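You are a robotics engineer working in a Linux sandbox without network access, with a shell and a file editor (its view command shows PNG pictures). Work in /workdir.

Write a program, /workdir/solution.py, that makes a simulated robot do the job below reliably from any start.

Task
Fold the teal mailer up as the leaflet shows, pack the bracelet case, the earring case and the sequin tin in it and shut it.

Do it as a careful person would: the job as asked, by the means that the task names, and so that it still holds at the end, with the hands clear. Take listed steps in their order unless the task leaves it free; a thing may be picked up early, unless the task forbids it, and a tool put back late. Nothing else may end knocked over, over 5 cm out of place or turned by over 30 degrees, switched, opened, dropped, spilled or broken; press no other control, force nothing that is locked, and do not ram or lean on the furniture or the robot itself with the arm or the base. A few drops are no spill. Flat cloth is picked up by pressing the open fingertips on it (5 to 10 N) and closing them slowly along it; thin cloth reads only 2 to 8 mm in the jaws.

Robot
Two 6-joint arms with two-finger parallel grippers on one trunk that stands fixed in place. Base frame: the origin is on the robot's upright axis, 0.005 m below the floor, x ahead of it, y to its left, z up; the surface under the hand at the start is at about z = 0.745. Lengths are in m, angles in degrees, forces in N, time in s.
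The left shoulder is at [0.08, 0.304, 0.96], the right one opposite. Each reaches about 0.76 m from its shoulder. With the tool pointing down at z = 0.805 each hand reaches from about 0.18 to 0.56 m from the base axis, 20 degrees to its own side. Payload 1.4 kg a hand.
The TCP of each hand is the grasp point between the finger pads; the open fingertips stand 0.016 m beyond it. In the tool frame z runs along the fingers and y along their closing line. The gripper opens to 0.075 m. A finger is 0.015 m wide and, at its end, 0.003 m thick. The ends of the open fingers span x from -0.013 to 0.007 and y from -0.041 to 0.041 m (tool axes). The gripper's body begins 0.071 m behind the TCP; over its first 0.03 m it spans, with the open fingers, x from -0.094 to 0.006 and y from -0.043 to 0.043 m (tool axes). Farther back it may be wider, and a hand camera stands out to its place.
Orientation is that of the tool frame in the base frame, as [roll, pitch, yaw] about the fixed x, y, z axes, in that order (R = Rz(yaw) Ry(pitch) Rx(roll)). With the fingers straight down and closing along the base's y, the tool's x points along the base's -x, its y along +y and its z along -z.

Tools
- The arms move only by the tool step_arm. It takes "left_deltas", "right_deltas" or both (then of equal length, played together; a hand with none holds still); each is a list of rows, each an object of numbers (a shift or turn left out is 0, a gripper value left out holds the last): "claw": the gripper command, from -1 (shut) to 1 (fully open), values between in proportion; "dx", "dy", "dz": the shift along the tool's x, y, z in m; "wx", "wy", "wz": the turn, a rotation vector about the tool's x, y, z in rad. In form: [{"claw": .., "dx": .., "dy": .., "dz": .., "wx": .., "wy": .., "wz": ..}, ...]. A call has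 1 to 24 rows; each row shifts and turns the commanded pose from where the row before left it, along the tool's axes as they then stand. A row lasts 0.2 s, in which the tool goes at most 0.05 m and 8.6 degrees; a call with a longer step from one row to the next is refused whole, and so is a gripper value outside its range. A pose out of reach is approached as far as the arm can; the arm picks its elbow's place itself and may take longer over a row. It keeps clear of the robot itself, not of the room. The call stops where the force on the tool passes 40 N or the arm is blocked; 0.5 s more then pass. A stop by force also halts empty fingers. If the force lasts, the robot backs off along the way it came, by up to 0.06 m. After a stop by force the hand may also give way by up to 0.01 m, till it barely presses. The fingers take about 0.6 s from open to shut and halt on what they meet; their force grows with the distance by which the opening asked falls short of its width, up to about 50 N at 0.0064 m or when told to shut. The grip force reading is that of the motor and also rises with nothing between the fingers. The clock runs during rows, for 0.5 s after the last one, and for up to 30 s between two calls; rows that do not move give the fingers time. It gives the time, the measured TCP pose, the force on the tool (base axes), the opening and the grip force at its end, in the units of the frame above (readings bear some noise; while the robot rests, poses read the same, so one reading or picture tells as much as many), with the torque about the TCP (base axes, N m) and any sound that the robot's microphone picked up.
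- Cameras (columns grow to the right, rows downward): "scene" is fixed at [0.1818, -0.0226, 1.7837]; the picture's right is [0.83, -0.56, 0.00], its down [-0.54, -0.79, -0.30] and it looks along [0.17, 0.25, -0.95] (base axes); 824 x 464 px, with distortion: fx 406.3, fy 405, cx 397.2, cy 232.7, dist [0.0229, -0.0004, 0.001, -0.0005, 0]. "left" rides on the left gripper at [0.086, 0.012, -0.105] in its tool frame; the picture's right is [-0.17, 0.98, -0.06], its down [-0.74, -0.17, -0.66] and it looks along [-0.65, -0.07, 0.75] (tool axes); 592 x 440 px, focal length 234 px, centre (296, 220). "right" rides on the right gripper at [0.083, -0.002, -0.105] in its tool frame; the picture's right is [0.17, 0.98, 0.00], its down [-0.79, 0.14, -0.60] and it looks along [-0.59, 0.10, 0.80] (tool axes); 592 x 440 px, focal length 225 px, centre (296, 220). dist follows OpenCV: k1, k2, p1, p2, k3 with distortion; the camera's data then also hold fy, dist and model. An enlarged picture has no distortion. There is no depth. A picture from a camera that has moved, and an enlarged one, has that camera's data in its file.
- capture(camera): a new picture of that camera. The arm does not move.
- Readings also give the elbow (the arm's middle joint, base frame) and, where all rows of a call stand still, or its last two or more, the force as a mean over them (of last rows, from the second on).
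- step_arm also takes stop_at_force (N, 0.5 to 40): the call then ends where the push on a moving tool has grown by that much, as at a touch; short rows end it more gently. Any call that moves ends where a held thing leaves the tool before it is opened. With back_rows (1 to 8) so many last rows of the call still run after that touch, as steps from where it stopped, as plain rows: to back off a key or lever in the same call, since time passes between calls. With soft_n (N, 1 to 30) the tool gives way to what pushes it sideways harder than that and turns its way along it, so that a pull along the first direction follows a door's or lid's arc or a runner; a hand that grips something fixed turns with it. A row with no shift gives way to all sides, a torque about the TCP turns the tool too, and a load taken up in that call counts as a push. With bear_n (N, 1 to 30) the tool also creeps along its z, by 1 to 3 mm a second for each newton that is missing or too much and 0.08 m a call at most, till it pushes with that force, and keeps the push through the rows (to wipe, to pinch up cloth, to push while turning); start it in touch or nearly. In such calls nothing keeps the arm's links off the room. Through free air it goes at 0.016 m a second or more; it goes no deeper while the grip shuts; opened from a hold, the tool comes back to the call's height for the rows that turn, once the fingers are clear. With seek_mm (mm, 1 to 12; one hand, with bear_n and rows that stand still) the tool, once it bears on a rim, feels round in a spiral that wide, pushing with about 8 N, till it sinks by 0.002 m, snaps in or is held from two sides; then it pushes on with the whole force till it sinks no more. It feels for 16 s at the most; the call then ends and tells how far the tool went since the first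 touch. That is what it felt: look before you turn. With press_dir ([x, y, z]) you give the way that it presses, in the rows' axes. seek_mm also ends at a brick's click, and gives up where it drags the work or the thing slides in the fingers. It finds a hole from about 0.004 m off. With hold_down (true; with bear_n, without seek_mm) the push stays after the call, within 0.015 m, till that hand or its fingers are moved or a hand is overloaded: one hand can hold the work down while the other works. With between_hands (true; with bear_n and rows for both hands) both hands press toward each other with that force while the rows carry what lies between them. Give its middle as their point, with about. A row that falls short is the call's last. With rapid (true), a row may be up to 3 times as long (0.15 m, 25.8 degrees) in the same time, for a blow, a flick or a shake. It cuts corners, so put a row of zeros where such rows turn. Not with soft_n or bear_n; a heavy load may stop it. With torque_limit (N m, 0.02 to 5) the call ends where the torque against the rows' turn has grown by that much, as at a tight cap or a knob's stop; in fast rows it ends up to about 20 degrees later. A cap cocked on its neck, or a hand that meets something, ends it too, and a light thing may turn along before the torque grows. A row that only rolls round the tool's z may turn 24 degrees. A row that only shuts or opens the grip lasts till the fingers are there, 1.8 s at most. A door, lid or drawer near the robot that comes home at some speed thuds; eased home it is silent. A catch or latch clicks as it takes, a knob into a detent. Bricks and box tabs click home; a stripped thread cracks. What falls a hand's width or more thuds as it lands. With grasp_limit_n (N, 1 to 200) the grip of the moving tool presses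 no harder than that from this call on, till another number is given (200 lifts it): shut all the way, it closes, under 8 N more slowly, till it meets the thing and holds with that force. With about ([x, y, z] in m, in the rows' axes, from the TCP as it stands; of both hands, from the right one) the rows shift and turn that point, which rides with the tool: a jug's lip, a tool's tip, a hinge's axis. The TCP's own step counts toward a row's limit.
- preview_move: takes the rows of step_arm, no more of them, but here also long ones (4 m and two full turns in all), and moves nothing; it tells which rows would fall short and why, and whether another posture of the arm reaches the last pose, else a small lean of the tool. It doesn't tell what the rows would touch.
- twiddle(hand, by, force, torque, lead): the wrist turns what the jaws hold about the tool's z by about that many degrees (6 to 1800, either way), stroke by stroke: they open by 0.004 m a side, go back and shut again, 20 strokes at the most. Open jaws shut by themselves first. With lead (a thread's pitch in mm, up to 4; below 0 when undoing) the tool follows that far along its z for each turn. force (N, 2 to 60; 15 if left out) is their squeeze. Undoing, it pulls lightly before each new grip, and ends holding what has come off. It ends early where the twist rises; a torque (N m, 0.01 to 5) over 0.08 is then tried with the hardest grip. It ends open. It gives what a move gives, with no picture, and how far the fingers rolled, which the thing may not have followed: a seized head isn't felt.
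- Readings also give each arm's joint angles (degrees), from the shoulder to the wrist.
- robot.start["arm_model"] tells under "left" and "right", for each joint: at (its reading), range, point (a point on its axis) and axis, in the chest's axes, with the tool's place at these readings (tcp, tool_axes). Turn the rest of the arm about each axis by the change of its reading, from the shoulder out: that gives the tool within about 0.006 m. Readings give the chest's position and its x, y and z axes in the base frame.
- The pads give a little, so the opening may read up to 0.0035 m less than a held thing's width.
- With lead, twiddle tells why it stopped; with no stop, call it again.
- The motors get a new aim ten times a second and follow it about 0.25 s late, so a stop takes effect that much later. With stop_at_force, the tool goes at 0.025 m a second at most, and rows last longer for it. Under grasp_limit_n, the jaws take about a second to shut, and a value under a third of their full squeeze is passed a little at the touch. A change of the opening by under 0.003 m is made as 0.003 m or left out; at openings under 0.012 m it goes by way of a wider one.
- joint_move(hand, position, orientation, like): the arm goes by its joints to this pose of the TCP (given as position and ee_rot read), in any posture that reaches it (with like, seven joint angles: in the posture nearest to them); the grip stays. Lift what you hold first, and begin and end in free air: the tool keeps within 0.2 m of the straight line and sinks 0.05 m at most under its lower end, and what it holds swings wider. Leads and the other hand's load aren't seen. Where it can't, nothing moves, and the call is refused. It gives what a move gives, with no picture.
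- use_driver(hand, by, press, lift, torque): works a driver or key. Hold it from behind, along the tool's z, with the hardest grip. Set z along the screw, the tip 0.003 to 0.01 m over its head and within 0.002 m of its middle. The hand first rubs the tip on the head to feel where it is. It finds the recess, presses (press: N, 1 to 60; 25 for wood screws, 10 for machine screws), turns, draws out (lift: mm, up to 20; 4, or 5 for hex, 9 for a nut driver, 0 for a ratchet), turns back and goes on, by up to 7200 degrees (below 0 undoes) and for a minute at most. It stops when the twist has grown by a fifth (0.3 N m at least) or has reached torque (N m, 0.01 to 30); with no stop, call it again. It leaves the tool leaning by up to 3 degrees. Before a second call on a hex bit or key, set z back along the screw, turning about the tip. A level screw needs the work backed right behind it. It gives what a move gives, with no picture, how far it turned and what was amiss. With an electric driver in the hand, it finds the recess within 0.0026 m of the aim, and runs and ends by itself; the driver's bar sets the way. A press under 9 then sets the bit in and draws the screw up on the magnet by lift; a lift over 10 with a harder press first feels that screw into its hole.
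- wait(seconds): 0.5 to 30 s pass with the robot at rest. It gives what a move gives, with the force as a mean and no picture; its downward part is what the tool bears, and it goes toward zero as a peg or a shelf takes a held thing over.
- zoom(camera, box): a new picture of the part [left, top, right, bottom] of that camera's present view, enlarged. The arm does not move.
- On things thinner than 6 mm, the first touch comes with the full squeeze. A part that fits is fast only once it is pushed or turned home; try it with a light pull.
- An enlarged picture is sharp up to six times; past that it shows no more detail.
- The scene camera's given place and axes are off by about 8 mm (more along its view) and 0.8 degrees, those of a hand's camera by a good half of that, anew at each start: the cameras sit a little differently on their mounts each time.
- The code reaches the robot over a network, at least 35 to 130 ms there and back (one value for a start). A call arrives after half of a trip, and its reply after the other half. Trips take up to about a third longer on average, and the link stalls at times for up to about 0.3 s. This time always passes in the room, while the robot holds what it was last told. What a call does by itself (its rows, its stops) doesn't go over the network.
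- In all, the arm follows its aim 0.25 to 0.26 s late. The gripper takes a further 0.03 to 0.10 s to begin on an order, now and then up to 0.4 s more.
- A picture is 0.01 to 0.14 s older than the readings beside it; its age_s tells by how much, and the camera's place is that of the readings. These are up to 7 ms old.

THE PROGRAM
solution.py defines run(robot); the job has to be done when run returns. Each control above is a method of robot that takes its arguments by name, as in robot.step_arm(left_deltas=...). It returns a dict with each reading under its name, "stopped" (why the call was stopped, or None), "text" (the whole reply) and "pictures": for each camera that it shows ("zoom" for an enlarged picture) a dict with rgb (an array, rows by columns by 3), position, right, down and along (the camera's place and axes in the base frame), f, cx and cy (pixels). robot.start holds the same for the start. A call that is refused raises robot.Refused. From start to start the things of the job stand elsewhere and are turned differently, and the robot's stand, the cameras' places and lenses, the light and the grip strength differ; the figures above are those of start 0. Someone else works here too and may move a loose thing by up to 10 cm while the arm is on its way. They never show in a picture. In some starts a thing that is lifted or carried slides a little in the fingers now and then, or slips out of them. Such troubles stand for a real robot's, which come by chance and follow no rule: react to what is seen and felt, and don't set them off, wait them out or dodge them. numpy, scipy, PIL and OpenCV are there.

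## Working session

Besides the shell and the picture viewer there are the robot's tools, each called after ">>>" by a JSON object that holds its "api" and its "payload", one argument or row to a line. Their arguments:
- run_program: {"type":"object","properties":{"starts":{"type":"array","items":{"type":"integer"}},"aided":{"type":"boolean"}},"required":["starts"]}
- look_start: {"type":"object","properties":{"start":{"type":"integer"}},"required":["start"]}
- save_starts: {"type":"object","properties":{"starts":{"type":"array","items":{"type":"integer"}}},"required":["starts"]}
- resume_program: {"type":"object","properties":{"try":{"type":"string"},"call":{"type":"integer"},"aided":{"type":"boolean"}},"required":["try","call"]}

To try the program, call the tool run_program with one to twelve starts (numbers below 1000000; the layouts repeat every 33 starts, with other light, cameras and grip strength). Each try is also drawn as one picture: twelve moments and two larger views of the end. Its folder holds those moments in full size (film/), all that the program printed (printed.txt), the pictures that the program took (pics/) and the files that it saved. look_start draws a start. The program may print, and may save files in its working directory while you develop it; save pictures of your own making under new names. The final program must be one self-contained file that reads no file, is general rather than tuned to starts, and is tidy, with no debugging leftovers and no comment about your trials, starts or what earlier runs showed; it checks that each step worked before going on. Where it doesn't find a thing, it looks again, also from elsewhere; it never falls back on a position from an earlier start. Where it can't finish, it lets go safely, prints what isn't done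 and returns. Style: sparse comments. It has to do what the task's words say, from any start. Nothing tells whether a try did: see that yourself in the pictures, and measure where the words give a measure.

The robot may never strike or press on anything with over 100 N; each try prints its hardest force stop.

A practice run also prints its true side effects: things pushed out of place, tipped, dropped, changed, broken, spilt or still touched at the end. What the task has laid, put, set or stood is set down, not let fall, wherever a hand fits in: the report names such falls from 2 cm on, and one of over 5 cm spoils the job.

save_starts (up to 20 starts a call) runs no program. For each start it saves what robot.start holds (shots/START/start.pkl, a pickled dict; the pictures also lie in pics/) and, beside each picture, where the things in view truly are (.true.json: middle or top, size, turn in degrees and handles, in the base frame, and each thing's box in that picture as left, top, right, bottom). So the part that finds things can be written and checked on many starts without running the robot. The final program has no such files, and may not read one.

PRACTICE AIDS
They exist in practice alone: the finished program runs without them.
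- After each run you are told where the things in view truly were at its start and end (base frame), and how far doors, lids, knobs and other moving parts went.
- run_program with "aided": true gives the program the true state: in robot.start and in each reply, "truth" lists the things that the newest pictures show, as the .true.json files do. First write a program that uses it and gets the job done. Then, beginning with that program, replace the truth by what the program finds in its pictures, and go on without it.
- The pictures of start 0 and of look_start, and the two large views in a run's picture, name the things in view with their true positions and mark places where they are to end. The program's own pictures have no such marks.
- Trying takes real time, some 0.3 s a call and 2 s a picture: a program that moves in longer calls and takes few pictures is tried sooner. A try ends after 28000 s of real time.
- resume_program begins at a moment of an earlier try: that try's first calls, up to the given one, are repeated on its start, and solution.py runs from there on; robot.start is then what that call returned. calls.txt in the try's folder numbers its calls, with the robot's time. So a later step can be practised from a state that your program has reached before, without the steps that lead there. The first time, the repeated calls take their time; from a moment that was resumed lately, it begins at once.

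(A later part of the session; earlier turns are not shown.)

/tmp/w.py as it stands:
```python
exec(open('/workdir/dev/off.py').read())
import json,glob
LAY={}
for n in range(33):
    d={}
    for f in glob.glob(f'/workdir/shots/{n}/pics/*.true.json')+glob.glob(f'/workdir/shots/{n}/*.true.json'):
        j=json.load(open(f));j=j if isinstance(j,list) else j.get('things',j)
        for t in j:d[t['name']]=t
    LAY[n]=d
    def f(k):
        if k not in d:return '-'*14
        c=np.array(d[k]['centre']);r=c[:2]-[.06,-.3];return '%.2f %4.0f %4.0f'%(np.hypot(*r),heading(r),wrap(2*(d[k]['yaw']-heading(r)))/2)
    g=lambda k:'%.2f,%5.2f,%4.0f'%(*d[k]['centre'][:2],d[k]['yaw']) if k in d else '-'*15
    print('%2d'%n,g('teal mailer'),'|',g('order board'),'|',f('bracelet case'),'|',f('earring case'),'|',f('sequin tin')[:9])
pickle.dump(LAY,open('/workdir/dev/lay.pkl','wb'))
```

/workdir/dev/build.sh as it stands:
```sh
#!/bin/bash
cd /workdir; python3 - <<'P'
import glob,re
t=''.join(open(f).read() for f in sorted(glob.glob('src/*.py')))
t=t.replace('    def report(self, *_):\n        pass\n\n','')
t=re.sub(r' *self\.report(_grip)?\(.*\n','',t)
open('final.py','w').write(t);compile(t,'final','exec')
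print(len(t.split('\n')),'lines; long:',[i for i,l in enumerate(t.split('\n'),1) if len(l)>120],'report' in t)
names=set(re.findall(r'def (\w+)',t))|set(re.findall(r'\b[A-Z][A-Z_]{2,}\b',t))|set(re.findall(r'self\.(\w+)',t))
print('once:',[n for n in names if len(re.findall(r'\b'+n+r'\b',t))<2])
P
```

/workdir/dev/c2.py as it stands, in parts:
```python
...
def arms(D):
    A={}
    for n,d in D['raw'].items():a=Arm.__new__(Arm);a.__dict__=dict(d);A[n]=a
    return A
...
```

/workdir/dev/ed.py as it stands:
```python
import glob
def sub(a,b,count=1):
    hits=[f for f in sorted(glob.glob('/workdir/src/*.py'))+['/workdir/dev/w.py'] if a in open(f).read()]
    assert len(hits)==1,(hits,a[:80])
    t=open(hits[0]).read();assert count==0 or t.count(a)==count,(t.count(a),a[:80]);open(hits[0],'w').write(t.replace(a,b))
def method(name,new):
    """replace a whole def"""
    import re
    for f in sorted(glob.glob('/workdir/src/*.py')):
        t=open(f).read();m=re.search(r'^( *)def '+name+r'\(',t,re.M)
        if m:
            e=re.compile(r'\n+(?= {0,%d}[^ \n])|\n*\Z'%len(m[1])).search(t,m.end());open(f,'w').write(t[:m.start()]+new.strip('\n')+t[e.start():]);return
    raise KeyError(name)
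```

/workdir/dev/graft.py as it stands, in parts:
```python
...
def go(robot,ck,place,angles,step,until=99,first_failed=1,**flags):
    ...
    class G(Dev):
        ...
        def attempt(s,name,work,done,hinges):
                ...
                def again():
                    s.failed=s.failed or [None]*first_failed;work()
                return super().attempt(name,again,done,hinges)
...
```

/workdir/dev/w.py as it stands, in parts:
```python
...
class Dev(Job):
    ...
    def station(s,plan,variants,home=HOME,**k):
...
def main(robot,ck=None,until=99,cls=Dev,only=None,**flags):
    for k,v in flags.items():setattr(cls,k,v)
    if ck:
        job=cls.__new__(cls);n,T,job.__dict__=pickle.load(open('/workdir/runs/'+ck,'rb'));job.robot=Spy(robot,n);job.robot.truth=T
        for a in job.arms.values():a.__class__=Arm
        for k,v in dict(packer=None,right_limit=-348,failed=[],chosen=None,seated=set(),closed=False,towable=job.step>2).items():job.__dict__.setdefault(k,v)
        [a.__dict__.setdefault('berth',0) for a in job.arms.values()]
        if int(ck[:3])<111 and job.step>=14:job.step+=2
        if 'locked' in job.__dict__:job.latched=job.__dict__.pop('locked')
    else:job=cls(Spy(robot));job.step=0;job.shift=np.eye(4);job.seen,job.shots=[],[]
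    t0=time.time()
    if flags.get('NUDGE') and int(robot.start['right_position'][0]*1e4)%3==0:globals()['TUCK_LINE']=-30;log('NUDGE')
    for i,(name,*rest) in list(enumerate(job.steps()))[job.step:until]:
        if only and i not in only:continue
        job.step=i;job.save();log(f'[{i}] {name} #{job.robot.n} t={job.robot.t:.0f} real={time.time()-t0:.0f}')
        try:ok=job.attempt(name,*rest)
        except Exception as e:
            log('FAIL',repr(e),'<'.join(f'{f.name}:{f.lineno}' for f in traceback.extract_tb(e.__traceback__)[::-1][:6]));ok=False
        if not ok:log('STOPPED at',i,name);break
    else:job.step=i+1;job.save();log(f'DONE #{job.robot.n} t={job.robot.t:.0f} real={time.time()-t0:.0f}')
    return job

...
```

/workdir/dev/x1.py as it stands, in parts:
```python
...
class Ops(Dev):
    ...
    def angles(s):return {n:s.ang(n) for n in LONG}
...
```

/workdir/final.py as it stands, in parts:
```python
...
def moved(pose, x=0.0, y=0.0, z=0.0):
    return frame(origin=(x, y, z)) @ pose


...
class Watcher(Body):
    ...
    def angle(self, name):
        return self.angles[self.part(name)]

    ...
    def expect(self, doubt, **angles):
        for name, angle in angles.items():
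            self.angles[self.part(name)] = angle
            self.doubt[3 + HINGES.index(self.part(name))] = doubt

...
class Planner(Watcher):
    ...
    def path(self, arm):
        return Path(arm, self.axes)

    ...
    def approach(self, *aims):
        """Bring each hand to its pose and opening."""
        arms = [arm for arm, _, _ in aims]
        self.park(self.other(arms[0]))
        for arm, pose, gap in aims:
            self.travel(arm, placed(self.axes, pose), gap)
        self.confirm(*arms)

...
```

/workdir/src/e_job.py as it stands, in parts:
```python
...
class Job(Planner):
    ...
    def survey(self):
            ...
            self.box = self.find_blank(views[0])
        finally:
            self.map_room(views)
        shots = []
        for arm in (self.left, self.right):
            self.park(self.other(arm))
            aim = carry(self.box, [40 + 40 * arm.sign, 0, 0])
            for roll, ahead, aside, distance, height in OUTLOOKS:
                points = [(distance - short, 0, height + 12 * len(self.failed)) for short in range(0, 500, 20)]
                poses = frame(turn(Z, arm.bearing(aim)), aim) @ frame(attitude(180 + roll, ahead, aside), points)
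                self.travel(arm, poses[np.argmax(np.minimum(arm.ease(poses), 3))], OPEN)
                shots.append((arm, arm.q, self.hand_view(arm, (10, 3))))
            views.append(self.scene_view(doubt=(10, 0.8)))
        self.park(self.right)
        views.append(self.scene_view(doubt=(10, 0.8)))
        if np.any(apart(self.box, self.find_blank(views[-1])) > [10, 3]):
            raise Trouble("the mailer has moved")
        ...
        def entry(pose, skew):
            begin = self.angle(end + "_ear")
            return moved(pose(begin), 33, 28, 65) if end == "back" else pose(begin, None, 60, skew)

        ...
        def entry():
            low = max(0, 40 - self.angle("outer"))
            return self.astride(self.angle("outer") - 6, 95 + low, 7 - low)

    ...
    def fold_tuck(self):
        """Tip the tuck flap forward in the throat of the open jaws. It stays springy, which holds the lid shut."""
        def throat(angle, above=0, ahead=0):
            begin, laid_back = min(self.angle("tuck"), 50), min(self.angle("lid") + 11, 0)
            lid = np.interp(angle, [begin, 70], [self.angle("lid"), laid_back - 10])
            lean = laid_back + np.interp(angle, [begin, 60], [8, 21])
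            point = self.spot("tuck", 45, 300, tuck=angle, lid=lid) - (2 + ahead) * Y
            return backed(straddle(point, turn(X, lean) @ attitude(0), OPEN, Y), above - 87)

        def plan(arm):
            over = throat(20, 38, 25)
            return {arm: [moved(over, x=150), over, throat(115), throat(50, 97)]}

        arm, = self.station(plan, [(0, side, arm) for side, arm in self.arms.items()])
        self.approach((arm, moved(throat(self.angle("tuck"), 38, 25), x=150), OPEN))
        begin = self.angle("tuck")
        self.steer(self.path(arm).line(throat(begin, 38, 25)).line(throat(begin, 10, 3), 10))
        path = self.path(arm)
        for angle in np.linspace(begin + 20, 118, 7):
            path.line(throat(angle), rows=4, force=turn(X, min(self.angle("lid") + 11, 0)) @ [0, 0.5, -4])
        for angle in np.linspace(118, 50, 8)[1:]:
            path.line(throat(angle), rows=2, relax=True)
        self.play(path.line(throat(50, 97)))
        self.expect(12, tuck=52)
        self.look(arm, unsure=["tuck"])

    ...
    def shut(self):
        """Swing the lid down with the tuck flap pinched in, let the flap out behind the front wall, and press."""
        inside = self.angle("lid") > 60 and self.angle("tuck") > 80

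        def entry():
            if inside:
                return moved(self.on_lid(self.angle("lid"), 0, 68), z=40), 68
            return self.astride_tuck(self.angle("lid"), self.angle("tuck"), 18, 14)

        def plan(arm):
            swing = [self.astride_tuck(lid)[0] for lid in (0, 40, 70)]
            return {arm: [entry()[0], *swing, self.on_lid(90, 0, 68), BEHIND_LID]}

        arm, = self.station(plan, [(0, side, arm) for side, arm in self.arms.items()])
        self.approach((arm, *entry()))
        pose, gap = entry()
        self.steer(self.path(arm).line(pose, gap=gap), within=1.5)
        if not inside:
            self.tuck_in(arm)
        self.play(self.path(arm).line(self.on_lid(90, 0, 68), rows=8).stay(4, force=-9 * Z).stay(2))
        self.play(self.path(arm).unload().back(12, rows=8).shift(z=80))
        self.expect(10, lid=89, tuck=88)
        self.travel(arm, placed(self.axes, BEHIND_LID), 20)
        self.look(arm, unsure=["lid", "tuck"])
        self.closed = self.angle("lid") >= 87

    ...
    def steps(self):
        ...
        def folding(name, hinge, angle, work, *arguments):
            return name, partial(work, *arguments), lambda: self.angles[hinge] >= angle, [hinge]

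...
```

```bash
cd /workdir; sed -E 's/ (L|R)(be|fe|i|o|t)=[-0-9]+//g' runs/154_start427/log.txt | cut -c1-170; ls runs/154_start427/pics | grep png | tr '\n' ' ' | sed 's/.png//g'
```

```text
[22] shut the lid #32 t=0 real=0
  #35 384,65,732 y-87 Lw=93 Rw=93 |364,0.95 e-0,1,-0
  station 0 l l
  #39 384,65,732 y-87 B=91 L=-1 Lw=93 Rw=93 T=20 |383,0.91 e-0,4,0
    ~42 shut l [ 20  74 232] lag [ 0  0 -2] g14 F [-1  3  0] 384,65,732 y-87 B=91 L=-1 Lw=93 Rw=93 T=20
    ~45 shut l [ 21  74 233] lag [1 0 0] g14 F [-5  5  2] 384,65,732 y-87 B=91 L=-1 Lw=93 Rw=93 T=20
    ~48 go l [ 21  42 216] lag [ 1 -2 -4] g36 F [0 0 1] 384,65,732 y-87 B=91 F=90 L=10 Lw=93 Rw=93 T=22
    ~51 go l [ 21  36 207] lag [1 1 4] g53 F [-3  3  4] 384,65,732 y-87 B=91 F=90 L=18 Lw=93 Rw=93 T=24
    ~54 go l [ 19  33 180] lag [-1  0  1] g61 F [ 3 -3  1] 384,65,732 y-87 B=91 F=90 L=28 Lw=93 Rw=93 T=22
    ~57 go l [ 21  16 158] lag [  2 -10   1] g54 F [ 0 -2  7] 392,67,732 y-88 B=91 F=90 L=40 Lw=93 Rw=93 T=20
    ~60 go l [ 22  12 156] lag [ 3 -4 -1] g54 F [ 0 -1  5] 401,68,732 y-89 B=91 F=90 L=41 Lw=93 Rw=93 T=20
    ~63 go l [ 22  12 156] lag [ 4 -4 -1] g54 F [ 3 -5  6] 401,68,732 y-89 B=91 F=90 L=41 Lw=93 Rw=93 T=20
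    ~66 go l [ 19   1 153] lag [ 1 -3 -3] g42 F [-3  2  4] 407,68,732 y-89 B=91 F=90 L=44 Lw=93 Rw=93 T=20
    ~69 go l [ 19  -8 147] lag [ 1  0 -1] g42 F [-4  4  2] 407,68,732 y-89 B=91 F=90 L=50 Lw=93 Rw=93 T=20
    ~72 go l [ 19 -16 139] lag [1 3 1] g42 F [-1  2  3] 407,68,732 y-89 B=91 F=90 L=55 Lw=93 Rw=93 T=20
    ~75 go l [ 17 -25 125] lag [ 0  3 -1] g42 F [0 3 2] 407,68,732 y-89 B=91 F=90 L=64 Lw=93 Rw=93 T=20
    ~78 go l [ 14 -29 110] lag [-3  2 -2] g46 F [0 0 4] 405,68,732 y-88 B=91 F=90 L=71 Lw=93 Rw=93 T=20
    ~81 go l [ 14 -34 100] lag [-4  2  1] g46 F [-2  3  3] 405,68,732 y-88 B=91 F=90 L=77 Lw=93 Rw=93 T=20
    ~84 go l [ 16 -38  86] lag [-2  2 -2] g46 F [3 0 1] 404,68,732 y-88 B=91 F=90 L=86 Lw=93 Rw=93 T=20
    ~87 go l [ 16 -40  85] lag [-1  2 10] g48 F [-1 -3  9] 404,68,732 y-88 B=91 F=90 L=88 Lw=93 Rw=93 T=17
    ~90 tuck_in l [ 17 -48  78] lag [-2 -1 -5] g68 F [ 4 -3  1] 391,70,732 y-83 B=91 F=90 L=81 Lw=93 Rw=93 T=17
    ~93 shut l [ 15 -50  65] lag [-4  0  0] g68 F [ 0 -1 11] 391,70,732 y-83 B=91 F=90 L=88 Lw=93 Rw=93 T=17
    ~96 shut l [ 15 -50 156] lag [0 0 0] g68 F [ 2  0 -3] 391,70,732 y-83 B=91 F=90 L=54 Lw=93 Rw=93 T=17
  #100 391,70,732 y-83 B=91 L=54 Lw=93 Rw=93 T=17 |552,0.89 e-1,2,-0
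  station 0 l l
  #103 391,70,732 y-83 F=90 L=54 Lw=93 Rw=93 T=17 |471,0.90 e0,1,-0
    ~106 shut l [ 21 -54 166] lag [ 1  1 -1] g40 F [ 3  0 -1] 391,70,732 y-83 F=90 L=54 Lw=93 Rw=93 T=17
    ~109 shut l [ 20 -54 168] lag [0 1 0] g40 F [-4  3  0] 391,70,732 y-83 F=90 L=54 Lw=93 Rw=93 T=17
    ~112 go l [ 21 -63 125] lag [ 2 -7 -5] g59 F [0 0 2] 394,70,732 y-84 F=90 L=65 Lw=93 Rw=93 T=18
    ~115 go l [ 20 -47 107] lag [ 0 -4 -4] g75 F [ 4 -5  0] 397,70,732 y-83 B=91 F=90 L=71 Lw=93 Rw=93 T=19
    ~118 go l [ 23 -42 100] lag [ 4 -5 -3] g75 F [-2  2  1] 402,71,732 y-84 B=91 F=90 L=77 Lw=93 Rw=93 T=19
    ~121 go l [ 23 -44  97] lag [ 3 -3 -1] g59 F [-1  2  2] 417,71,732 y-85 F=90 L=80 Lw=93 Rw=93 T=19
    ~124 go l [ 22 -43  98] lag [ 2 -1 -1] g59 F [0 0 2] 418,71,732 y-85 F=90 L=79 Lw=93 Rw=93 T=19
    ~127 go l [ 22 -46  97] lag [0 4 1] g47 F [-1  2  0] 420,70,732 y-85 F=90 L=80 Lw=93 Rw=93 T=19
    ~130 go l [ 21 -49  94] lag [0 2 1] g47 F [1 1 0] 421,70,732 y-85 F=90 L=81 Lw=93 Rw=93 T=19
    ~133 go l [ 20 -52  89] lag [-1  1 -1] g47 F [-1  1  2] 421,70,732 y-85 F=90 L=83 Lw=93 Rw=93 T=19
    ~136 go l [ 21 -54  84] lag [ 0 -1 -3] g47 F [0 1 2] 421,70,732 y-85 F=90 L=85 Lw=93 Rw=93 T=19
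    ~139 go l [ 20 -55  84] lag [-1 -1  0] g47 F [-1  1  3] 421,70,732 y-85 F=90 L=86 Lw=93 Rw=93 T=19
    ~142 go l [ 21 -56  80] lag [ 0 -1 -1] g47 F [-2  1  2] 421,70,732 y-85 F=90 L=88 Lw=93 Rw=93 T=20
    ~145 go l [ 22 -56  79] lag [0 0 2] g47 F [1 0 4] 421,70,732 y-85 F=90 L=87 Lw=93 Rw=93 T=25
    ~148 go l [ 22 -54  78] lag [1 1 4] g47 F [ 1 -3  8] 421,71,732 y-85 F=90 L=87 Lw=93 Rw=93 T=27
    ~151 tuck_in l [ 19 -68  81] lag [-2  8 -1] g68 F [ 4 -3  1] 422,71,732 y-85 F=90 L=78 Lw=93 Rw=93 T=20
    ~154 shut l [ 16 -71  64] lag [-4  8  0] g68 F [ 0 -1 10] 422,71,732 y-85 F=90 L=88 Lw=93 Rw=93 T=16
    ~157 shut l [ 19 -69 154] lag [ 2  3 -1] g68 F [ 1  0 -2] 422,71,732 y-85 F=90 L=55 Lw=93 Rw=93 T=17
  #161 423,71,732 y-86 B=91 L=55 Lw=93 Rw=93 T=18 |603,0.81 e-1,1,0
STOPPED at 22 shut the lid
842_zoom 845_zoom 848_left 849_zoom 851_left 852_zoom 854_left 855_zoom 857_left 858_zoom 860_left 861_zoom 863_left 864_zoom 866_left 867_zoom 869_left 870_zoom 872_left 873_zoom 875_left 876_zoom 878_left 879_zoom 881_left 882_zoom 884_left 885_zoom 887_left 888_zoom 890_left 891_zoom 893_left 894_zoom 896_left 897_zoom 899_left 900_zoom 902_left 903_zoom 905_left 906_zoom 908_left 910_zoom 913_left 914_zoom 916_left 917_zoom 919_left 920_zoom 922_left 923_zoom 925_left 926_zoom 928_left 929_zoom 931_left 932_zoom 934_left 935_zoom 937_left 938_zoom 940_left 941_zoom 943_left 944_zoom 946_left 947_zoom 949_left 950_zoom 952_left 953_zoom 955_left 956_zoom 958_left 959_zoom 961_left 962_zoom 964_left 965_zoom 967_left 968_zoom 970_left 972_zoom 
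```

```bash
cd /workdir && sed -i 's/self\.failed/self.tried/g' src/*.py && sed -i 's/s\.failed/s.tried/g; s/failed=\[\]/tried=[]/' dev/w.py dev/graft.py dev/dry.py && python3 - <<'P'
import sys;sys.path.insert(0,'dev')
from ed import *
sub("lambda: self.angles[hinge] >= angle, [hinge]","lambda: self.tried and self.angles[hinge] >= angle, [hinge]")
sub('''        arm, = self.station(plan, [(0, side, arm) for side, arm in self.arms.items()])
        self.approach((arm, moved(throat(''','''        if not self.tried:
            self.expect(12, tuck=20)
        arm, = self.station(plan, [(0, side, arm) for side, arm in self.arms.items()])
        self.approach((arm, moved(throat(''')
sub('''        inside = self.angle("lid") > 60 and self.angle("tuck") > 80
''','''        upright, inside = self.angle("lid") < 30, self.angle("lid") > 60 and self.angle("tuck") > 80
''')
sub('''        arm, = self.station(plan, [(0, side, arm) for side, arm in self.arms.items()])
        self.approach((arm, *entry()))
''','''        arm, = self.station(plan, [(0, side, arm) for side, arm in self.arms.items()], moves=8 * upright)
        self.approach((arm, *entry()))
        if upright and self.angle("tuck") < 36:
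            self.fold_tuck()
            return
''')
P
bash dev/build.sh; cat > solution.py <<'P'
import sys;sys.path.insert(0,'/workdir/dev');import graft
def run(robot): graft.go(robot,'153_start427/ck01.pkl',(385,66,-87),{'left wing':92,'right wing':92,'tuck':45,'lid':0},22,STOP=False)
P
```

```text
2268 lines; long: [] False
once: ['RETR_EXTERNAL', 'MORPH_GRADIENT', 'MORPH_CLOSE', 'CHAIN_APPROX_NONE', 'TCP', 'run', 'MORPH_OPEN', 'BORDER_CONSTANT', 'CC_STAT_AREA', 'INTER_LINEAR', 'MORPH_ELLIPSE']
```

>>> {"api": "resume_program", "payload": {
  "try": "152_start427",
  "call": 781,
  "aided": true
}}

```text
start 427: the program ran to its end; ended at 1589 s after 42 calls; force stops 0; side effects: none; picture: runs/155_start427/film.png
truly, at the start (base frame, m): teal mailer middle [0.403, 0.079, 0.732], turned -108.0 degrees; bracelet case middle [0.464, -0.286, 0.748], turned 151.0 degrees; teal mailer inside top [0.407, 0.078, 0.734], turned -108.0 degrees; earring case middle [0.365, -0.242, 0.748], turned -115.0 degrees; sequin tin middle [0.281, -0.215, 0.748], turned 130.0 degrees; teal mailer front wall middle [0.315, 0.108, 0.732], turned to 0.0 degrees (shut 90.0, open 0.0); order board middle [0.376, -0.254, 0.735], turned -123.0 degrees; teal mailer right inner wall middle [0.34, -0.11, 0.732], turned to 0.0 degrees (shut 90.0, open 0.0); teal mailer left front ear middle [0.355, 0.224, 0.732], turned to -0.0 degrees (shut 90.0, open 0.0); teal mailer right front ear middle [0.278, -0.008, 0.732], turned to -0.0 degrees (shut 90.0, open 0.0); teal mailer right wall top middle [0.351, -0.077, 0.732], turned to 0.0 degrees (shut 90.0, open 0.0); teal mailer left outer wall middle [0.444, 0.202, 0.732], turned to 0.0 degrees (shut 90.0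, open 0.0); teal mailer right outer wall middle [0.362, -0.044, 0.732], turned to 0.0 degrees (shut 90.0, open 0.0); teal mailer back wall middle [0.492, 0.05, 0.732], turned to -0.0 degrees (shut 90.0, open 0.0); teal mailer left wall top middle [0.455, 0.236, 0.732], turned to 0.0 degrees (shut 90.0, open 0.0); teal mailer right back ear middle [0.452, -0.066, 0.732], turned to 0.0 degrees (shut 90.0, open 0.0)
truly, at the end (base frame, m): teal mailer middle [0.39, 0.066, 0.732], turned -88.0 degrees; order board middle [0.376, -0.254, 0.735], turned -123.0 degrees; teal mailer right wall top middle [0.394, -0.029, 0.795], turned to 92.8 degrees (shut 90.0, open 0.0); teal mailer right front ear middle [0.36, -0.03, 0.763], turned to 89.5 degrees (shut 90.0, open 0.0)
truly, parts that move: teal mailer front wall turns from 90 (shut) to 0 (open) degrees: 0 at the start, 0 to 89.6 on the way, 89.2 at the end; teal mailer right inner wall turns from 90 (shut) to 0 (open) degrees: 0 at the start, 0 to 86.5 on the way, 86.5 at the end; teal mailer left front ear turns from 90 (shut) to 0 (open) degrees: -0 at the start, -0 to 89.5 on the way, 89.5 at the end; teal mailer right front ear turns from 90 (shut) to 0 (open) degrees: -0 at the start, -0 to 89.5 on the way, 89.5 at the end; teal mailer right wall top turns from 90 (shut) to 0 (open) degrees: 0 at the start, 0 to 92.8 on the way, 92.8 at the end; teal mailer left outer wall turns from 90 (shut) to 0 (open) degrees: 0 at the start, 0 to 89.6 on the way, 89.6 at the end; teal mailer right outer wall turns from 90 (shut) to 0 (open) degrees: 0 at the start, 0 to 89.6 on the way, 89.6 at the end; teal mailer back wall turns from 90 (shut) to 0 (open) degrees: -0 at the start, -0 to 91.2 on the way, 91.2 at the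 end
```

```bash
cd /workdir; sed -E 's/ (L|R)(be|fe|i|o|t)=[-0-9]+//g' runs/155_start427/log.txt | cut -c1-170; cp final.py solution.py
```

```text
[22] shut the lid #32 t=0 real=0
  #35 384,65,732 y-87 Lw=93 Rw=93 |362,0.95 e-0,2,-0
  station 0 l l
  #39 384,65,732 y-87 B=91 F=90 L=-1 Lw=93 Rw=93 T=20 |375,0.91 e-0,4,0
  station 0 l l
  #42 384,65,732 y-87 B=91 F=90 L=-1 Lw=93 Rw=93 T=20 |432,0.89 e-5,1,-0
  #49 386,65,732 y-87 B=90 F=90 L=-5 Lw=93 Rw=93 T=54 |822,0.95 e-2,2,-0
  station 2 l l
  #53 386,65,732 y-87 B=90 F=90 L=-5 Lw=93 Rw=93 T=54 |460,0.93 e-1,3,-0 T+4
  #74 390,66,732 y-88 B=91 F=89 L=91 Lw=93 Rw=93 T=89 |917,0.84 e-2,2,0 T+26
DONE #74 t=1589 real=163
```

```bash
cd /workdir && cp -r src old/src_156 && cmp final.py solution.py && echo same
```

```text
same
```

>>> {"api": "run_program", "payload": {
  "starts": [409,410,411,412,413,414,415,416,417,418,419,420]
}}

```text
start 409: the program ran to its end; ended at 1506 s after 825 calls; force stops 0; side effects: none; picture: runs/156_start409/film.png
truly, at the start (base frame, m): teal mailer middle [0.471, 0.214, 0.741], turned -88.0 degrees; bracelet case middle [0.507, -0.19, 0.757], turned 101.0 degrees; teal mailer inside top [0.475, 0.214, 0.743], turned -88.0 degrees; earring case middle [0.616, -0.161, 0.757], turned -46.0 degrees; sequin tin middle [0.683, -0.096, 0.757], turned -139.0 degrees; teal mailer front wall middle [0.378, 0.21, 0.741], turned to 0.0 degrees (shut 90.0, open 0.0); teal mailer right front ear middle [0.384, 0.088, 0.741], turned to -0.0 degrees (shut 90.0, open 0.0); teal mailer left front ear middle [0.374, 0.332, 0.741], turned to -0.0 degrees (shut 90.0, open 0.0); teal mailer right outer wall middle [0.476, 0.084, 0.741], turned to 0.0 degrees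 (shut 90.0, open 0.0); teal mailer left outer wall middle [0.465, 0.343, 0.741], turned to 0.0 degrees (shut 90.0, open 0.0); teal mailer right wall top middle [0.477, 0.049, 0.741], turned to 0.0 degrees (shut 90.0, open 0.0); teal mailer back wall middle [0.564, 0.217, 0.741], turned to -0.0 degrees (shut 90.0, open 0.0); teal mailer left wall top middle [0.464, 0.378, 0.741], turned to 0.0 degrees (shut 90.0, open 0.0); teal mailer right inner wall middle [0.479, 0.015, 0.741], turned to 0.0 degrees (shut 90.0, open 0.0); teal mailer right back ear middle [0.567, 0.095, 0.741], turned to 0.0 degrees (shut 90.0, open 0.0); teal mailer left inner wall middle [0.463, 0.413, 0.741], turned to 0.0 degrees (shut 90.0, open 0.0)
truly, at the end (base frame, m): teal mailer middle [0.389, 0.102, 0.741], turned -83.0 degrees; teal mailer right wall top middle [0.4, 0.008, 0.804], turned to 89.8 degrees (shut 90.0, open 0.0); teal mailer right front ear middle [0.366, 0.004, 0.772], turned to 89.5 degrees (shut 90.0, open 0.0); teal mailer right outer wall middle [0.401, 0.005, 0.773], turned to 89.6 degrees (shut 90.0, open 0.0); teal mailer right inner wall middle [0.4, 0.012, 0.773], turned to 89.5 degrees (shut 90.0, open 0.0); teal mailer right lid wing middle [0.399, 0.018, 0.778], turned to 93.7 degrees (shut 90.0, open 0.0); teal mailer left wall top middle [0.378, 0.197, 0.804], turned to 90.1 degrees (shut 90.0, open 0.0); polishing cloth middle [0.562, 0.761, 0.757], its own corners [[0.603, 0.843, 0.74], [0.551, 0.844, 0.747], [0.551, 0.665, 0.74], [0.645, 0.759, 0.753]], 29% lying open; order board middle [0.585, -0.157, 0.744], turned 113.0 degrees; teal mailer left outer wall middle [0.378, 0.2, 0.773], turned to 89.6 degrees (shut 90.0, open 0.0); teal mailer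 left front ear middle [0.344, 0.193, 0.772], turned to 89.5 degrees (shut 90.0, open 0.0); teal mailer left lid wing middle [0.379, 0.189, 0.778], turned to 89.1 degrees (shut 90.0, open 0.0)
truly, parts that move: teal mailer front wall turns from 90 (shut) to 0 (open) degrees: 0 at the start, 0 to 156.1 on the way, 89.2 at the end; teal mailer right front ear turns from 90 (shut) to 0 (open) degrees: -0 at the start, -54.1 to 154.9 on the way, 89.5 at the end; teal mailer left front ear turns from 90 (shut) to 0 (open) degrees: -0 at the start, -54.1 to 155 on the way, 89.5 at the end; teal mailer right outer wall turns from 90 (shut) to 0 (open) degrees: 0 at the start, 0 to 90.4 on the way, 89.6 at the end; teal mailer left outer wall turns from 90 (shut) to 0 (open) degrees: 0 at the start, -0.1 to 90.4 on the way, 89.6 at the end; teal mailer right wall top turns from 90 (shut) to 0 (open) degrees: 0 at the start, -0.9 to 99.7 on the way, 89.8 at the end; teal mailer back wall turns from 90 (shut) to 0 (open) degrees: -0 at the start, -0.3 to 157.2 on the way, 91.2 at the end; teal mailer left wall top turns from 90 (shut) to 0 (open) degrees: 0 at the start, -1 to 96.4 on the way, 90.1 at the end
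While trying to pack the sequin tin: the sequin tin has moved.
While trying to pack the sequin tin: the sequin tin has moved.
The mailer is packed and shut.

start 410: the program ran to its end; ended at 1518 s after 825 calls; force stops 0; side effects: none; picture: runs/156_start410/film.png
truly, at the start (base frame, m): teal mailer middle [0.332, 0.359, 0.739], turned -117.0 degrees; bracelet case middle [0.398, -0.028, 0.755], turned -20.0 degrees; teal mailer inside top [0.336, 0.357, 0.741], turned -117.0 degrees; earring case middle [0.39, -0.108, 0.755], turned 103.0 degrees; sequin tin middle [0.369, -0.195, 0.755], turned 23.0 degrees; teal mailer right outer wall middle [0.273, 0.243, 0.739], turned to 0.0 degrees (shut 90.0, open 0.0); teal mailer right wall top middle [0.258, 0.212, 0.739], turned to 0.0 degrees (shut 90.0, open 0.0); teal mailer right back ear middle [0.359, 0.209, 0.739], turned to 0.0 degrees (shut 90.0, open 0.0); teal mailer right inner wall middle [0.242, 0.181, 0.739], turned to 0.0 degrees (shut 90.0, open 0.0); teal mailer right front ear middle [0.195, 0.291, 0.739], turned to -0.0 degrees (shut 90.0, open 0.0); teal mailer back wall middle [0.415, 0.317, 0.739], turned to -0.0 degrees (shut 90.0, open 0.0); teal mailer right lid wing middle [0.448, 0.177, 0.739], turned to 0.0 degrees (shut 90.0, open 0.0); teal mailer front wall middle [0.249, 0.401, 0.739], turned to 0.0 degrees (shut 90.0, open 0.0); teal mailer lid middle [0.497, 0.276, 0.739], turned to 0.0 degrees (shut 90.0, open 0.0); teal mailer left back ear middle [0.469, 0.427, 0.739], turned to 0.0 degrees (shut 90.0, open 0.0); teal mailer left outer wall middle [0.39, 0.475, 0.739], turned to 0.0 degrees (shut 90.0, open 0.0)
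truly, at the end (base frame, m): teal mailer middle [0.308, 0.181, 0.739], turned -73.0 degrees; order board middle [0.387, -0.106, 0.742], turned -9.0 degrees; teal mailer left wall top middle [0.281, 0.272, 0.802], turned to 89.8 degrees (shut 90.0, open 0.0); teal mailer left outer wall middle [0.28, 0.275, 0.771], turned to 89.6 degrees (shut 90.0, open 0.0); teal mailer left lid wing middle [0.284, 0.263, 0.776], turned to 93.3 degrees (shut 90.0, open 0.0); polishing cloth middle [0.419, 0.819, 0.755], its own corners [[0.464, 0.899, 0.738], [0.412, 0.903, 0.745], [0.403, 0.724, 0.738], [0.502, 0.813, 0.751]], 29% lying open; teal mailer left front ear middle [0.248, 0.262, 0.77], turned to 89.5 degrees (shut 90.0, open 0.0); teal mailer lid middle [0.309, 0.181, 0.8], turned to 91.0 degrees (shut 90.0, open 0.0); teal mailer back wall middle [0.367, 0.198, 0.771], turned to 91.2 degrees (shut 90.0, open 0.0)
truly, parts that move: teal mailer right outer wall turns from 90 (shut) to 0 (open) degrees: 0 at the start, 0 to 90.5 on the way, 89.6 at the end; teal mailer right wall top turns from 90 (shut) to 0 (open) degrees: 0 at the start, -1.5 to 101.8 on the way, 92.4 at the end; teal mailer right back ear turns from 90 (shut) to 0 (open) degrees: 0 at the start, -65.6 to 157.1 on the way, 89.5 at the end; teal mailer right inner wall turns from 90 (shut) to 0 (open) degrees: 0 at the start, -0.5 to 99.2 on the way, 87 at the end; teal mailer right front ear turns from 90 (shut) to 0 (open) degrees: -0 at the start, -33.3 to 139.3 on the way, 89.6 at the end; teal mailer back wall turns from 90 (shut) to 0 (open) degrees: -0 at the start, -0 to 157.4 on the way, 91.2 at the end; teal mailer right lid wing turns from 90 (shut) to 0 (open) degrees: 0 at the start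, 0 to 172 on the way, 92.6 at the end; teal mailer front wall turns from 90 (shut) to 0 (open) degrees: 0 at the start, 0 to 150.4 on the way, 89.2 at the end
The mailer is packed and shut.

start 411: the program ran to its end; ended at 1479 s after 804 calls; force stops 0; side effects: none; picture: runs/156_start411/film.png
truly, at the start (base frame, m): teal mailer middle [0.419, 0.093, 0.743], turned -77.0 degrees; bracelet case middle [0.52, -0.243, 0.759], turned -143.0 degrees; teal mailer inside top [0.423, 0.094, 0.744], turned -77.0 degrees; earring case middle [0.39, -0.217, 0.759], turned -28.0 degrees; sequin tin middle [0.308, -0.218, 0.759], turned 143.0 degrees; teal mailer front wall middle [0.329, 0.073, 0.743], turned to 0.0 degrees (shut 90.0, open 0.0); teal mailer left front ear middle [0.303, 0.193, 0.743], turned to -0.0 degrees (shut 90.0, open 0.0); order board middle [0.428, -0.231, 0.746], turned -96.0 degrees; teal mailer left outer wall middle [0.391, 0.22, 0.743], turned to 0.0 degrees (shut 90.0, open 0.0); teal mailer right front ear middle [0.357, -0.046, 0.743], turned to -0.0 degrees (shut 90.0, open 0.0); teal mailer left wall top middle [0.383, 0.254, 0.743], turned to 0.0 degrees (shut 90.0, open 0.0); teal mailer right outer wall middle [0.448, -0.033, 0.743], turned to 0.0 degrees (shut 90.0, open 0.0); teal mailer left inner wall middle [0.376, 0.288, 0.743], turned to 0.0 degrees (shut 90.0, open 0.0); teal mailer back wall middle [0.51, 0.114, 0.743], turned to -0.0 degrees (shut 90.0, open 0.0); teal mailer right inner wall middle [0.463, -0.101, 0.743], turned to 0.0 degrees (shut 90.0, open 0.0); teal mailer left back ear middle [0.482, 0.233, 0.743], turned to 0.0 degrees (shut 90.0, open 0.0)
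truly, at the end (base frame, m): teal mailer middle [0.409, 0.071, 0.743], turned -85.0 degrees; order board middle [0.428, -0.231, 0.746], turned -97.0 degrees; teal mailer right wall top middle [0.417, -0.023, 0.806], turned to 92.7 degrees (shut 90.0, open 0.0); teal mailer right front ear middle [0.383, -0.026, 0.773], turned to 89.5 degrees (shut 90.0, open 0.0); teal mailer right outer wall middle [0.417, -0.027, 0.774], turned to 89.6 degrees (shut 90.0, open 0.0); teal mailer right inner wall middle [0.417, -0.02, 0.774], turned to 86.6 degrees (shut 90.0, open 0.0); teal mailer right lid wing middle [0.416, -0.014, 0.78], turned to 93.5 degrees (shut 90.0, open 0.0)
truly, parts that move: teal mailer front wall turns from 90 (shut) to 0 (open) degrees: 0 at the start, 0 to 153.6 on the way, 89.2 at the end; teal mailer left front ear turns from 90 (shut) to 0 (open) degrees: -0 at the start, -45.8 to 151.2 on the way, 89.5 at the end; teal mailer left outer wall turns from 90 (shut) to 0 (open) degrees: 0 at the start, -0.1 to 90.4 on the way, 89.6 at the end; teal mailer right front ear turns from 90 (shut) to 0 (open) degrees: -0 at the start, -45.8 to 154.9 on the way, 89.5 at the end; teal mailer left wall top turns from 90 (shut) to 0 (open) degrees: 0 at the start, -1 to 105.9 on the way, 88.8 at the end; teal mailer right outer wall turns from 90 (shut) to 0 (open) degrees: 0 at the start, -0.3 to 90.4 on the way, 89.6 at the end; teal mailer left inner wall turns from 90 (shut) to 0 (open) degrees: 0 at the start, -5.5 to 111.2 on the way, 90.5 at the end; teal mailer back wall turns from 90 (shut) to 0 (open) degrees: -0 at the start, -0 to 158.9 on the way, 91.2 at the end
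While trying to raise the front wall: an arm fell short.
While trying to raise the front wall: an arm fell short.
The mailer is packed and shut.

start 412: the program ran to its end; ended at 1490 s after 810 calls; force stops 0; side effects: none; picture: runs/156_start412/film.png
truly, at the start (base frame, m): teal mailer middle [0.466, -0.009, 0.738], turned -64.0 degrees; bracelet case middle [0.431, -0.294, 0.754], turned -158.0 degrees; teal mailer inside top [0.469, -0.007, 0.74], turned -64.0 degrees; earring case middle [0.534, -0.333, 0.754], turned -127.0 degrees; sequin tin middle [0.576, -0.418, 0.754], turned 130.0 degrees; teal mailer left front ear middle [0.33, 0.061, 0.738], turned to -0.0 degrees (shut 90.0, open 0.0); order board middle [0.499, -0.336, 0.741], turned 58.0 degrees; teal mailer front wall middle [0.382, -0.049, 0.738], turned to 0.0 degrees (shut 90.0, open 0.0); teal mailer right front ear middle [0.437, -0.159, 0.738], turned to -0.0 degrees (shut 90.0, open 0.0); teal mailer left outer wall middle [0.409, 0.108, 0.738], turned to 0.0 degrees (shut 90.0, open 0.0); teal mailer left wall top middle [0.393, 0.139, 0.738], turned to 0.0 degrees (shut 90.0, open 0.0); teal mailer left inner wall middle [0.378, 0.17, 0.738], turned to 0.0 degrees (shut 90.0, open 0.0); teal mailer right inner wall middle [0.553, -0.188, 0.738], turned to 0.0 degrees (shut 90.0, open 0.0); teal mailer right wall top middle [0.538, -0.157, 0.738], turned to 0.0 degrees (shut 90.0, open 0.0); teal mailer right outer wall middle [0.523, -0.126, 0.738], turned to 0.0 degrees (shut 90.0, open 0.0); teal mailer left back ear middle [0.494, 0.142, 0.738], turned to 0.0 degrees (shut 90.0, open 0.0)
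truly, at the end (base frame, m): teal mailer middle [0.433, 0.057, 0.738], turned -86.0 degrees; order board middle [0.499, -0.335, 0.741], turned 58.0 degrees
truly, parts that move: teal mailer left front ear turns from 90 (shut) to 0 (open) degrees: -0 at the start, -68 to 154.6 on the way, 89.5 at the end; teal mailer front wall turns from 90 (shut) to 0 (open) degrees: 0 at the start, 0 to 160.6 on the way, 89.2 at the end; teal mailer right front ear turns from 90 (shut) to 0 (open) degrees: -0 at the start, -68 to 153.9 on the way, 89.5 at the end; teal mailer left outer wall turns from 90 (shut) to 0 (open) degrees: 0 at the start, -0.1 to 90.4 on the way, 89.6 at the end; teal mailer left wall top turns from 90 (shut) to 0 (open) degrees: 0 at the start, -0.5 to 97.5 on the way, 89.5 at the end; teal mailer left inner wall turns from 90 (shut) to 0 (open) degrees: 0 at the start, -1.8 to 103.8 on the way, 89.8 at the end; teal mailer right inner wall turns from 90 (shut) to 0 (open) degrees: 0 at the start, -2.2 to 111.2 on the way, 90.7 at the end; teal mailer right wall top turns from 90 (shut) to 0 (open) degrees: 0 at the start, -0.7 to 93.8 on the way, 88.6 at the end
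While trying to shut the lid: stopped in row 1 (left hand): the held thing left the tool; the commanded pose is now the measured one.
The mailer is packed and shut.

start 413: the program ran to its end; ended at 1469 s after 790 calls; force stops 0; side effects: none; picture: runs/156_start413/film.png
truly, at the start (base frame, m): teal mailer middle [0.414, -0.06, 0.736], turned -80.0 degrees; bracelet case middle [0.499, -0.391, 0.753], turned -80.0 degrees; teal mailer inside top [0.418, -0.059, 0.738], turned -80.0 degrees; earring case middle [0.404, -0.334, 0.753], turned -128.0 degrees; sequin tin middle [0.359, -0.278, 0.753], turned 18.0 degrees; teal mailer left front ear middle [0.303, 0.045, 0.736], turned to 0.0 degrees (shut 90.0, open 0.0); teal mailer front wall middle [0.323, -0.076, 0.736], turned to 0.0 degrees (shut 90.0, open 0.0); teal mailer left outer wall middle [0.392, 0.068, 0.736], turned to -0.0 degrees (shut 90.0, open 0.0); teal mailer left wall top middle [0.386, 0.102, 0.736], turned to -0.0 degrees (shut 90.0, open 0.0); teal mailer left inner wall middle [0.38, 0.136, 0.736], turned to -0.0 degrees (shut 90.0, open 0.0); teal mailer left back ear middle [0.484, 0.076, 0.736], turned to -0.0 degrees (shut 90.0, open 0.0); order board middle [0.443, -0.354, 0.74], turned -125.0 degrees; teal mailer right front ear middle [0.345, -0.196, 0.736], turned to 0.0 degrees (shut 90.0, open 0.0); teal mailer back wall middle [0.506, -0.044, 0.736], turned to -0.0 degrees (shut 90.0, open 0.0); teal mailer right inner wall middle [0.448, -0.256, 0.736], turned to -0.0 degrees (shut 90.0, open 0.0); teal mailer right outer wall middle [0.436, -0.188, 0.736], turned to 0.0 degrees (shut 90.0, open 0.0)
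truly, at the end (base frame, m): teal mailer middle [0.411, 0.079, 0.736], turned -82.0 degrees; order board middle [0.448, -0.335, 0.739], turned -130.0 degrees; teal mailer left wall top middle [0.398, 0.174, 0.799], turned to 89.6 degrees (shut 90.0, open 0.0)
truly, parts that move: teal mailer left front ear turns from 90 (shut) to 0 (open) degrees: 0 at the start, -39 to 153.3 on the way, 89.5 at the end; teal mailer front wall turns from 90 (shut) to 0 (open) degrees: 0 at the start, 0 to 151.8 on the way, 89.2 at the end; teal mailer left outer wall turns from 90 (shut) to 0 (open) degrees: -0 at the start, -0.1 to 90.4 on the way, 89.6 at the end; teal mailer left wall top turns from 90 (shut) to 0 (open) degrees: -0 at the start, -1 to 104.7 on the way, 89.6 at the end; teal mailer left inner wall turns from 90 (shut) to 0 (open) degrees: -0 at the start, -4.1 to 100.3 on the way, 89.8 at the end; teal mailer left back ear turns from 90 (shut) to 0 (open) degrees: -0 at the start, -54.2 to 153.5 on the way, 89.6 at the end; teal mailer right front ear turns from 90 (shut) to 0 (open) degrees: 0 at the start, -39 to 157 on the way, 89.5 at the end; teal mailer back wall turns from 90 (shut) to 0 (open) degrees: -0 at the start, -0.2 to 154 on the way, 91.2 at the end
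The mailer is packed and shut.

start 414: the program ran to its end; ended at 1469 s after 790 calls; force stops 0; side effects: none; picture: runs/156_start414/film.png
truly, at the start (base frame, m): teal mailer middle [0.359, 0.254, 0.745], turned -87.0 degrees; bracelet case middle [0.411, -0.125, 0.761], turned 160.0 degrees; teal mailer inside top [0.363, 0.254, 0.747], turned -87.0 degrees; earring case middle [0.518, -0.143, 0.761], turned -153.0 degrees; sequin tin middle [0.594, -0.106, 0.761], turned 9.0 degrees; teal mailer back wall middle [0.452, 0.258, 0.745], turned to -0.0 degrees (shut 90.0, open 0.0); teal mailer front wall middle [0.266, 0.25, 0.745], turned to 0.0 degrees (shut 90.0, open 0.0); teal mailer left outer wall middle [0.353, 0.384, 0.745], turned to 0.0 degrees (shut 90.0, open 0.0); teal mailer left back ear middle [0.445, 0.38, 0.745], turned to 0.0 degrees (shut 90.0, open 0.0); teal mailer right outer wall middle [0.365, 0.124, 0.745], turned to 0.0 degrees (shut 90.0, open 0.0); teal mailer left wall top middle [0.351, 0.419, 0.745], turned to 0.0 degrees (shut 90.0, open 0.0); teal mailer left front ear middle [0.261, 0.372, 0.745], turned to -0.0 degrees (shut 90.0, open 0.0); teal mailer right back ear middle [0.456, 0.136, 0.745], turned to 0.0 degrees (shut 90.0, open 0.0); teal mailer lid middle [0.543, 0.262, 0.745], turned to 0.0 degrees (shut 90.0, open 0.0); teal mailer right front ear middle [0.273, 0.127, 0.745], turned to -0.0 degrees (shut 90.0, open 0.0); teal mailer right wall top middle [0.366, 0.089, 0.745], turned to 0.0 degrees (shut 90.0, open 0.0)
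truly, at the end (base frame, m): teal mailer middle [0.397, 0.117, 0.745], turned -80.0 degrees; order board middle [0.486, -0.131, 0.748], turned 90.0 degrees; polishing cloth middle [0.54, 0.762, 0.761], its own corners [[0.585, 0.842, 0.744], [0.533, 0.845, 0.751], [0.525, 0.666, 0.744], [0.623, 0.756, 0.757]], 29% lying open; teal mailer right wall top middle [0.414, 0.023, 0.808], turned to 90.8 degrees (shut 90.0, open 0.0); teal mailer right front ear middle [0.38, 0.017, 0.776], turned to 89.5 degrees (shut 90.0, open 0.0); teal mailer right outer wall middle [0.415, 0.02, 0.777], turned to 89.6 degrees (shut 90.0, open 0.0); teal mailer right inner wall middle [0.414, 0.027, 0.777], turned to 88.6 degrees (shut 90.0, open 0.0); teal mailer left wall top middle [0.38, 0.21, 0.808], turned to 90.6 degrees (shut 90.0, open 0.0); teal mailer right lid wing middle [0.413, 0.032, 0.783], turned to 93.5 degrees (shut 90.0, open 0.0); teal mailer left outer wall middle [0.38, 0.214, 0.777], turned to 89.6 degrees (shut 90.0, open 0.0); teal mailer left front ear middle [0.347, 0.204, 0.776], turned to 89.5 degrees (shut 90.0, open 0.0); teal mailer left inner wall middle [0.381, 0.207, 0.777], turned to 88.7 degrees (shut 90.0, open 0.0); teal mailer left lid wing middle [0.382, 0.201, 0.783], turned to 93.5 degrees (shut 90.0, open 0.0)
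truly, parts that move: teal mailer back wall turns from 90 (shut) to 0 (open) degrees: -0 at the start, -0.1 to 158.4 on the way, 91.2 at the end; teal mailer front wall turns from 90 (shut) to 0 (open) degrees: 0 at the start, 0 to 152 on the way, 89.2 at the end; teal mailer left outer wall turns from 90 (shut) to 0 (open) degrees: 0 at the start, -0.1 to 90.4 on the way, 89.6 at the end; teal mailer left back ear turns from 90 (shut) to 0 (open) degrees: 0 at the start, -68.8 to 155.6 on the way, 89.6 at the end; teal mailer right outer wall turns from 90 (shut) to 0 (open) degrees: 0 at the start, 0 to 90.4 on the way, 89.6 at the end; teal mailer left wall top turns from 90 (shut) to 0 (open) degrees: 0 at the start, -1.2 to 101.4 on the way, 90.6 at the end; teal mailer left front ear turns from 90 (shut) to 0 (open) degrees: -0 at the start, -39.5 to 155 on the way, 89.5 at the end; teal mailer right back ear turns from 90 (shut) to 0 (open) degrees: 0 at the start, -68.8 to 155.9 on the way, 89.5 at the end
The mailer is packed and shut.

start 415: the program ran to its end; ended at 1549 s after 815 calls; force stops 0; side effects: none; picture: runs/156_start415/film.png
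truly, at the start (base frame, m): teal mailer middle [0.329, 0.14, 0.735], turned -123.0 degrees; bracelet case middle [0.511, -0.142, 0.751], turned 4.0 degrees; teal mailer inside top [0.333, 0.138, 0.736], turned -123.0 degrees; earring case middle [0.403, -0.164, 0.751], turned -33.0 degrees; sequin tin middle [0.325, -0.138, 0.751], turned 105.0 degrees; teal mailer right back ear middle [0.339, -0.012, 0.735], turned to 0.0 degrees (shut 90.0, open 0.0); order board middle [0.422, -0.151, 0.738], turned -89.0 degrees; teal mailer right inner wall middle [0.221, -0.026, 0.735], turned to 0.0 degrees (shut 90.0, open 0.0); teal mailer right lid wing middle [0.425, -0.053, 0.735], turned to 0.0 degrees (shut 90.0, open 0.0); teal mailer right wall top middle [0.239, 0.002, 0.735], turned to 0.0 degrees (shut 90.0, open 0.0); teal mailer front wall middle [0.252, 0.191, 0.735], turned to 0.0 degrees (shut 90.0, open 0.0); teal mailer right outer wall middle [0.258, 0.031, 0.735], turned to 0.0 degrees (shut 90.0, open 0.0); teal mailer back wall middle [0.408, 0.09, 0.735], turned to -0.0 degrees (shut 90.0, open 0.0); teal mailer right front ear middle [0.186, 0.088, 0.735], turned to -0.0 degrees (shut 90.0, open 0.0); teal mailer left outer wall middle [0.4, 0.249, 0.735], turned to 0.0 degrees (shut 90.0, open 0.0); teal mailer left front ear middle [0.319, 0.293, 0.735], turned to -0.0 degrees (shut 90.0, open 0.0)
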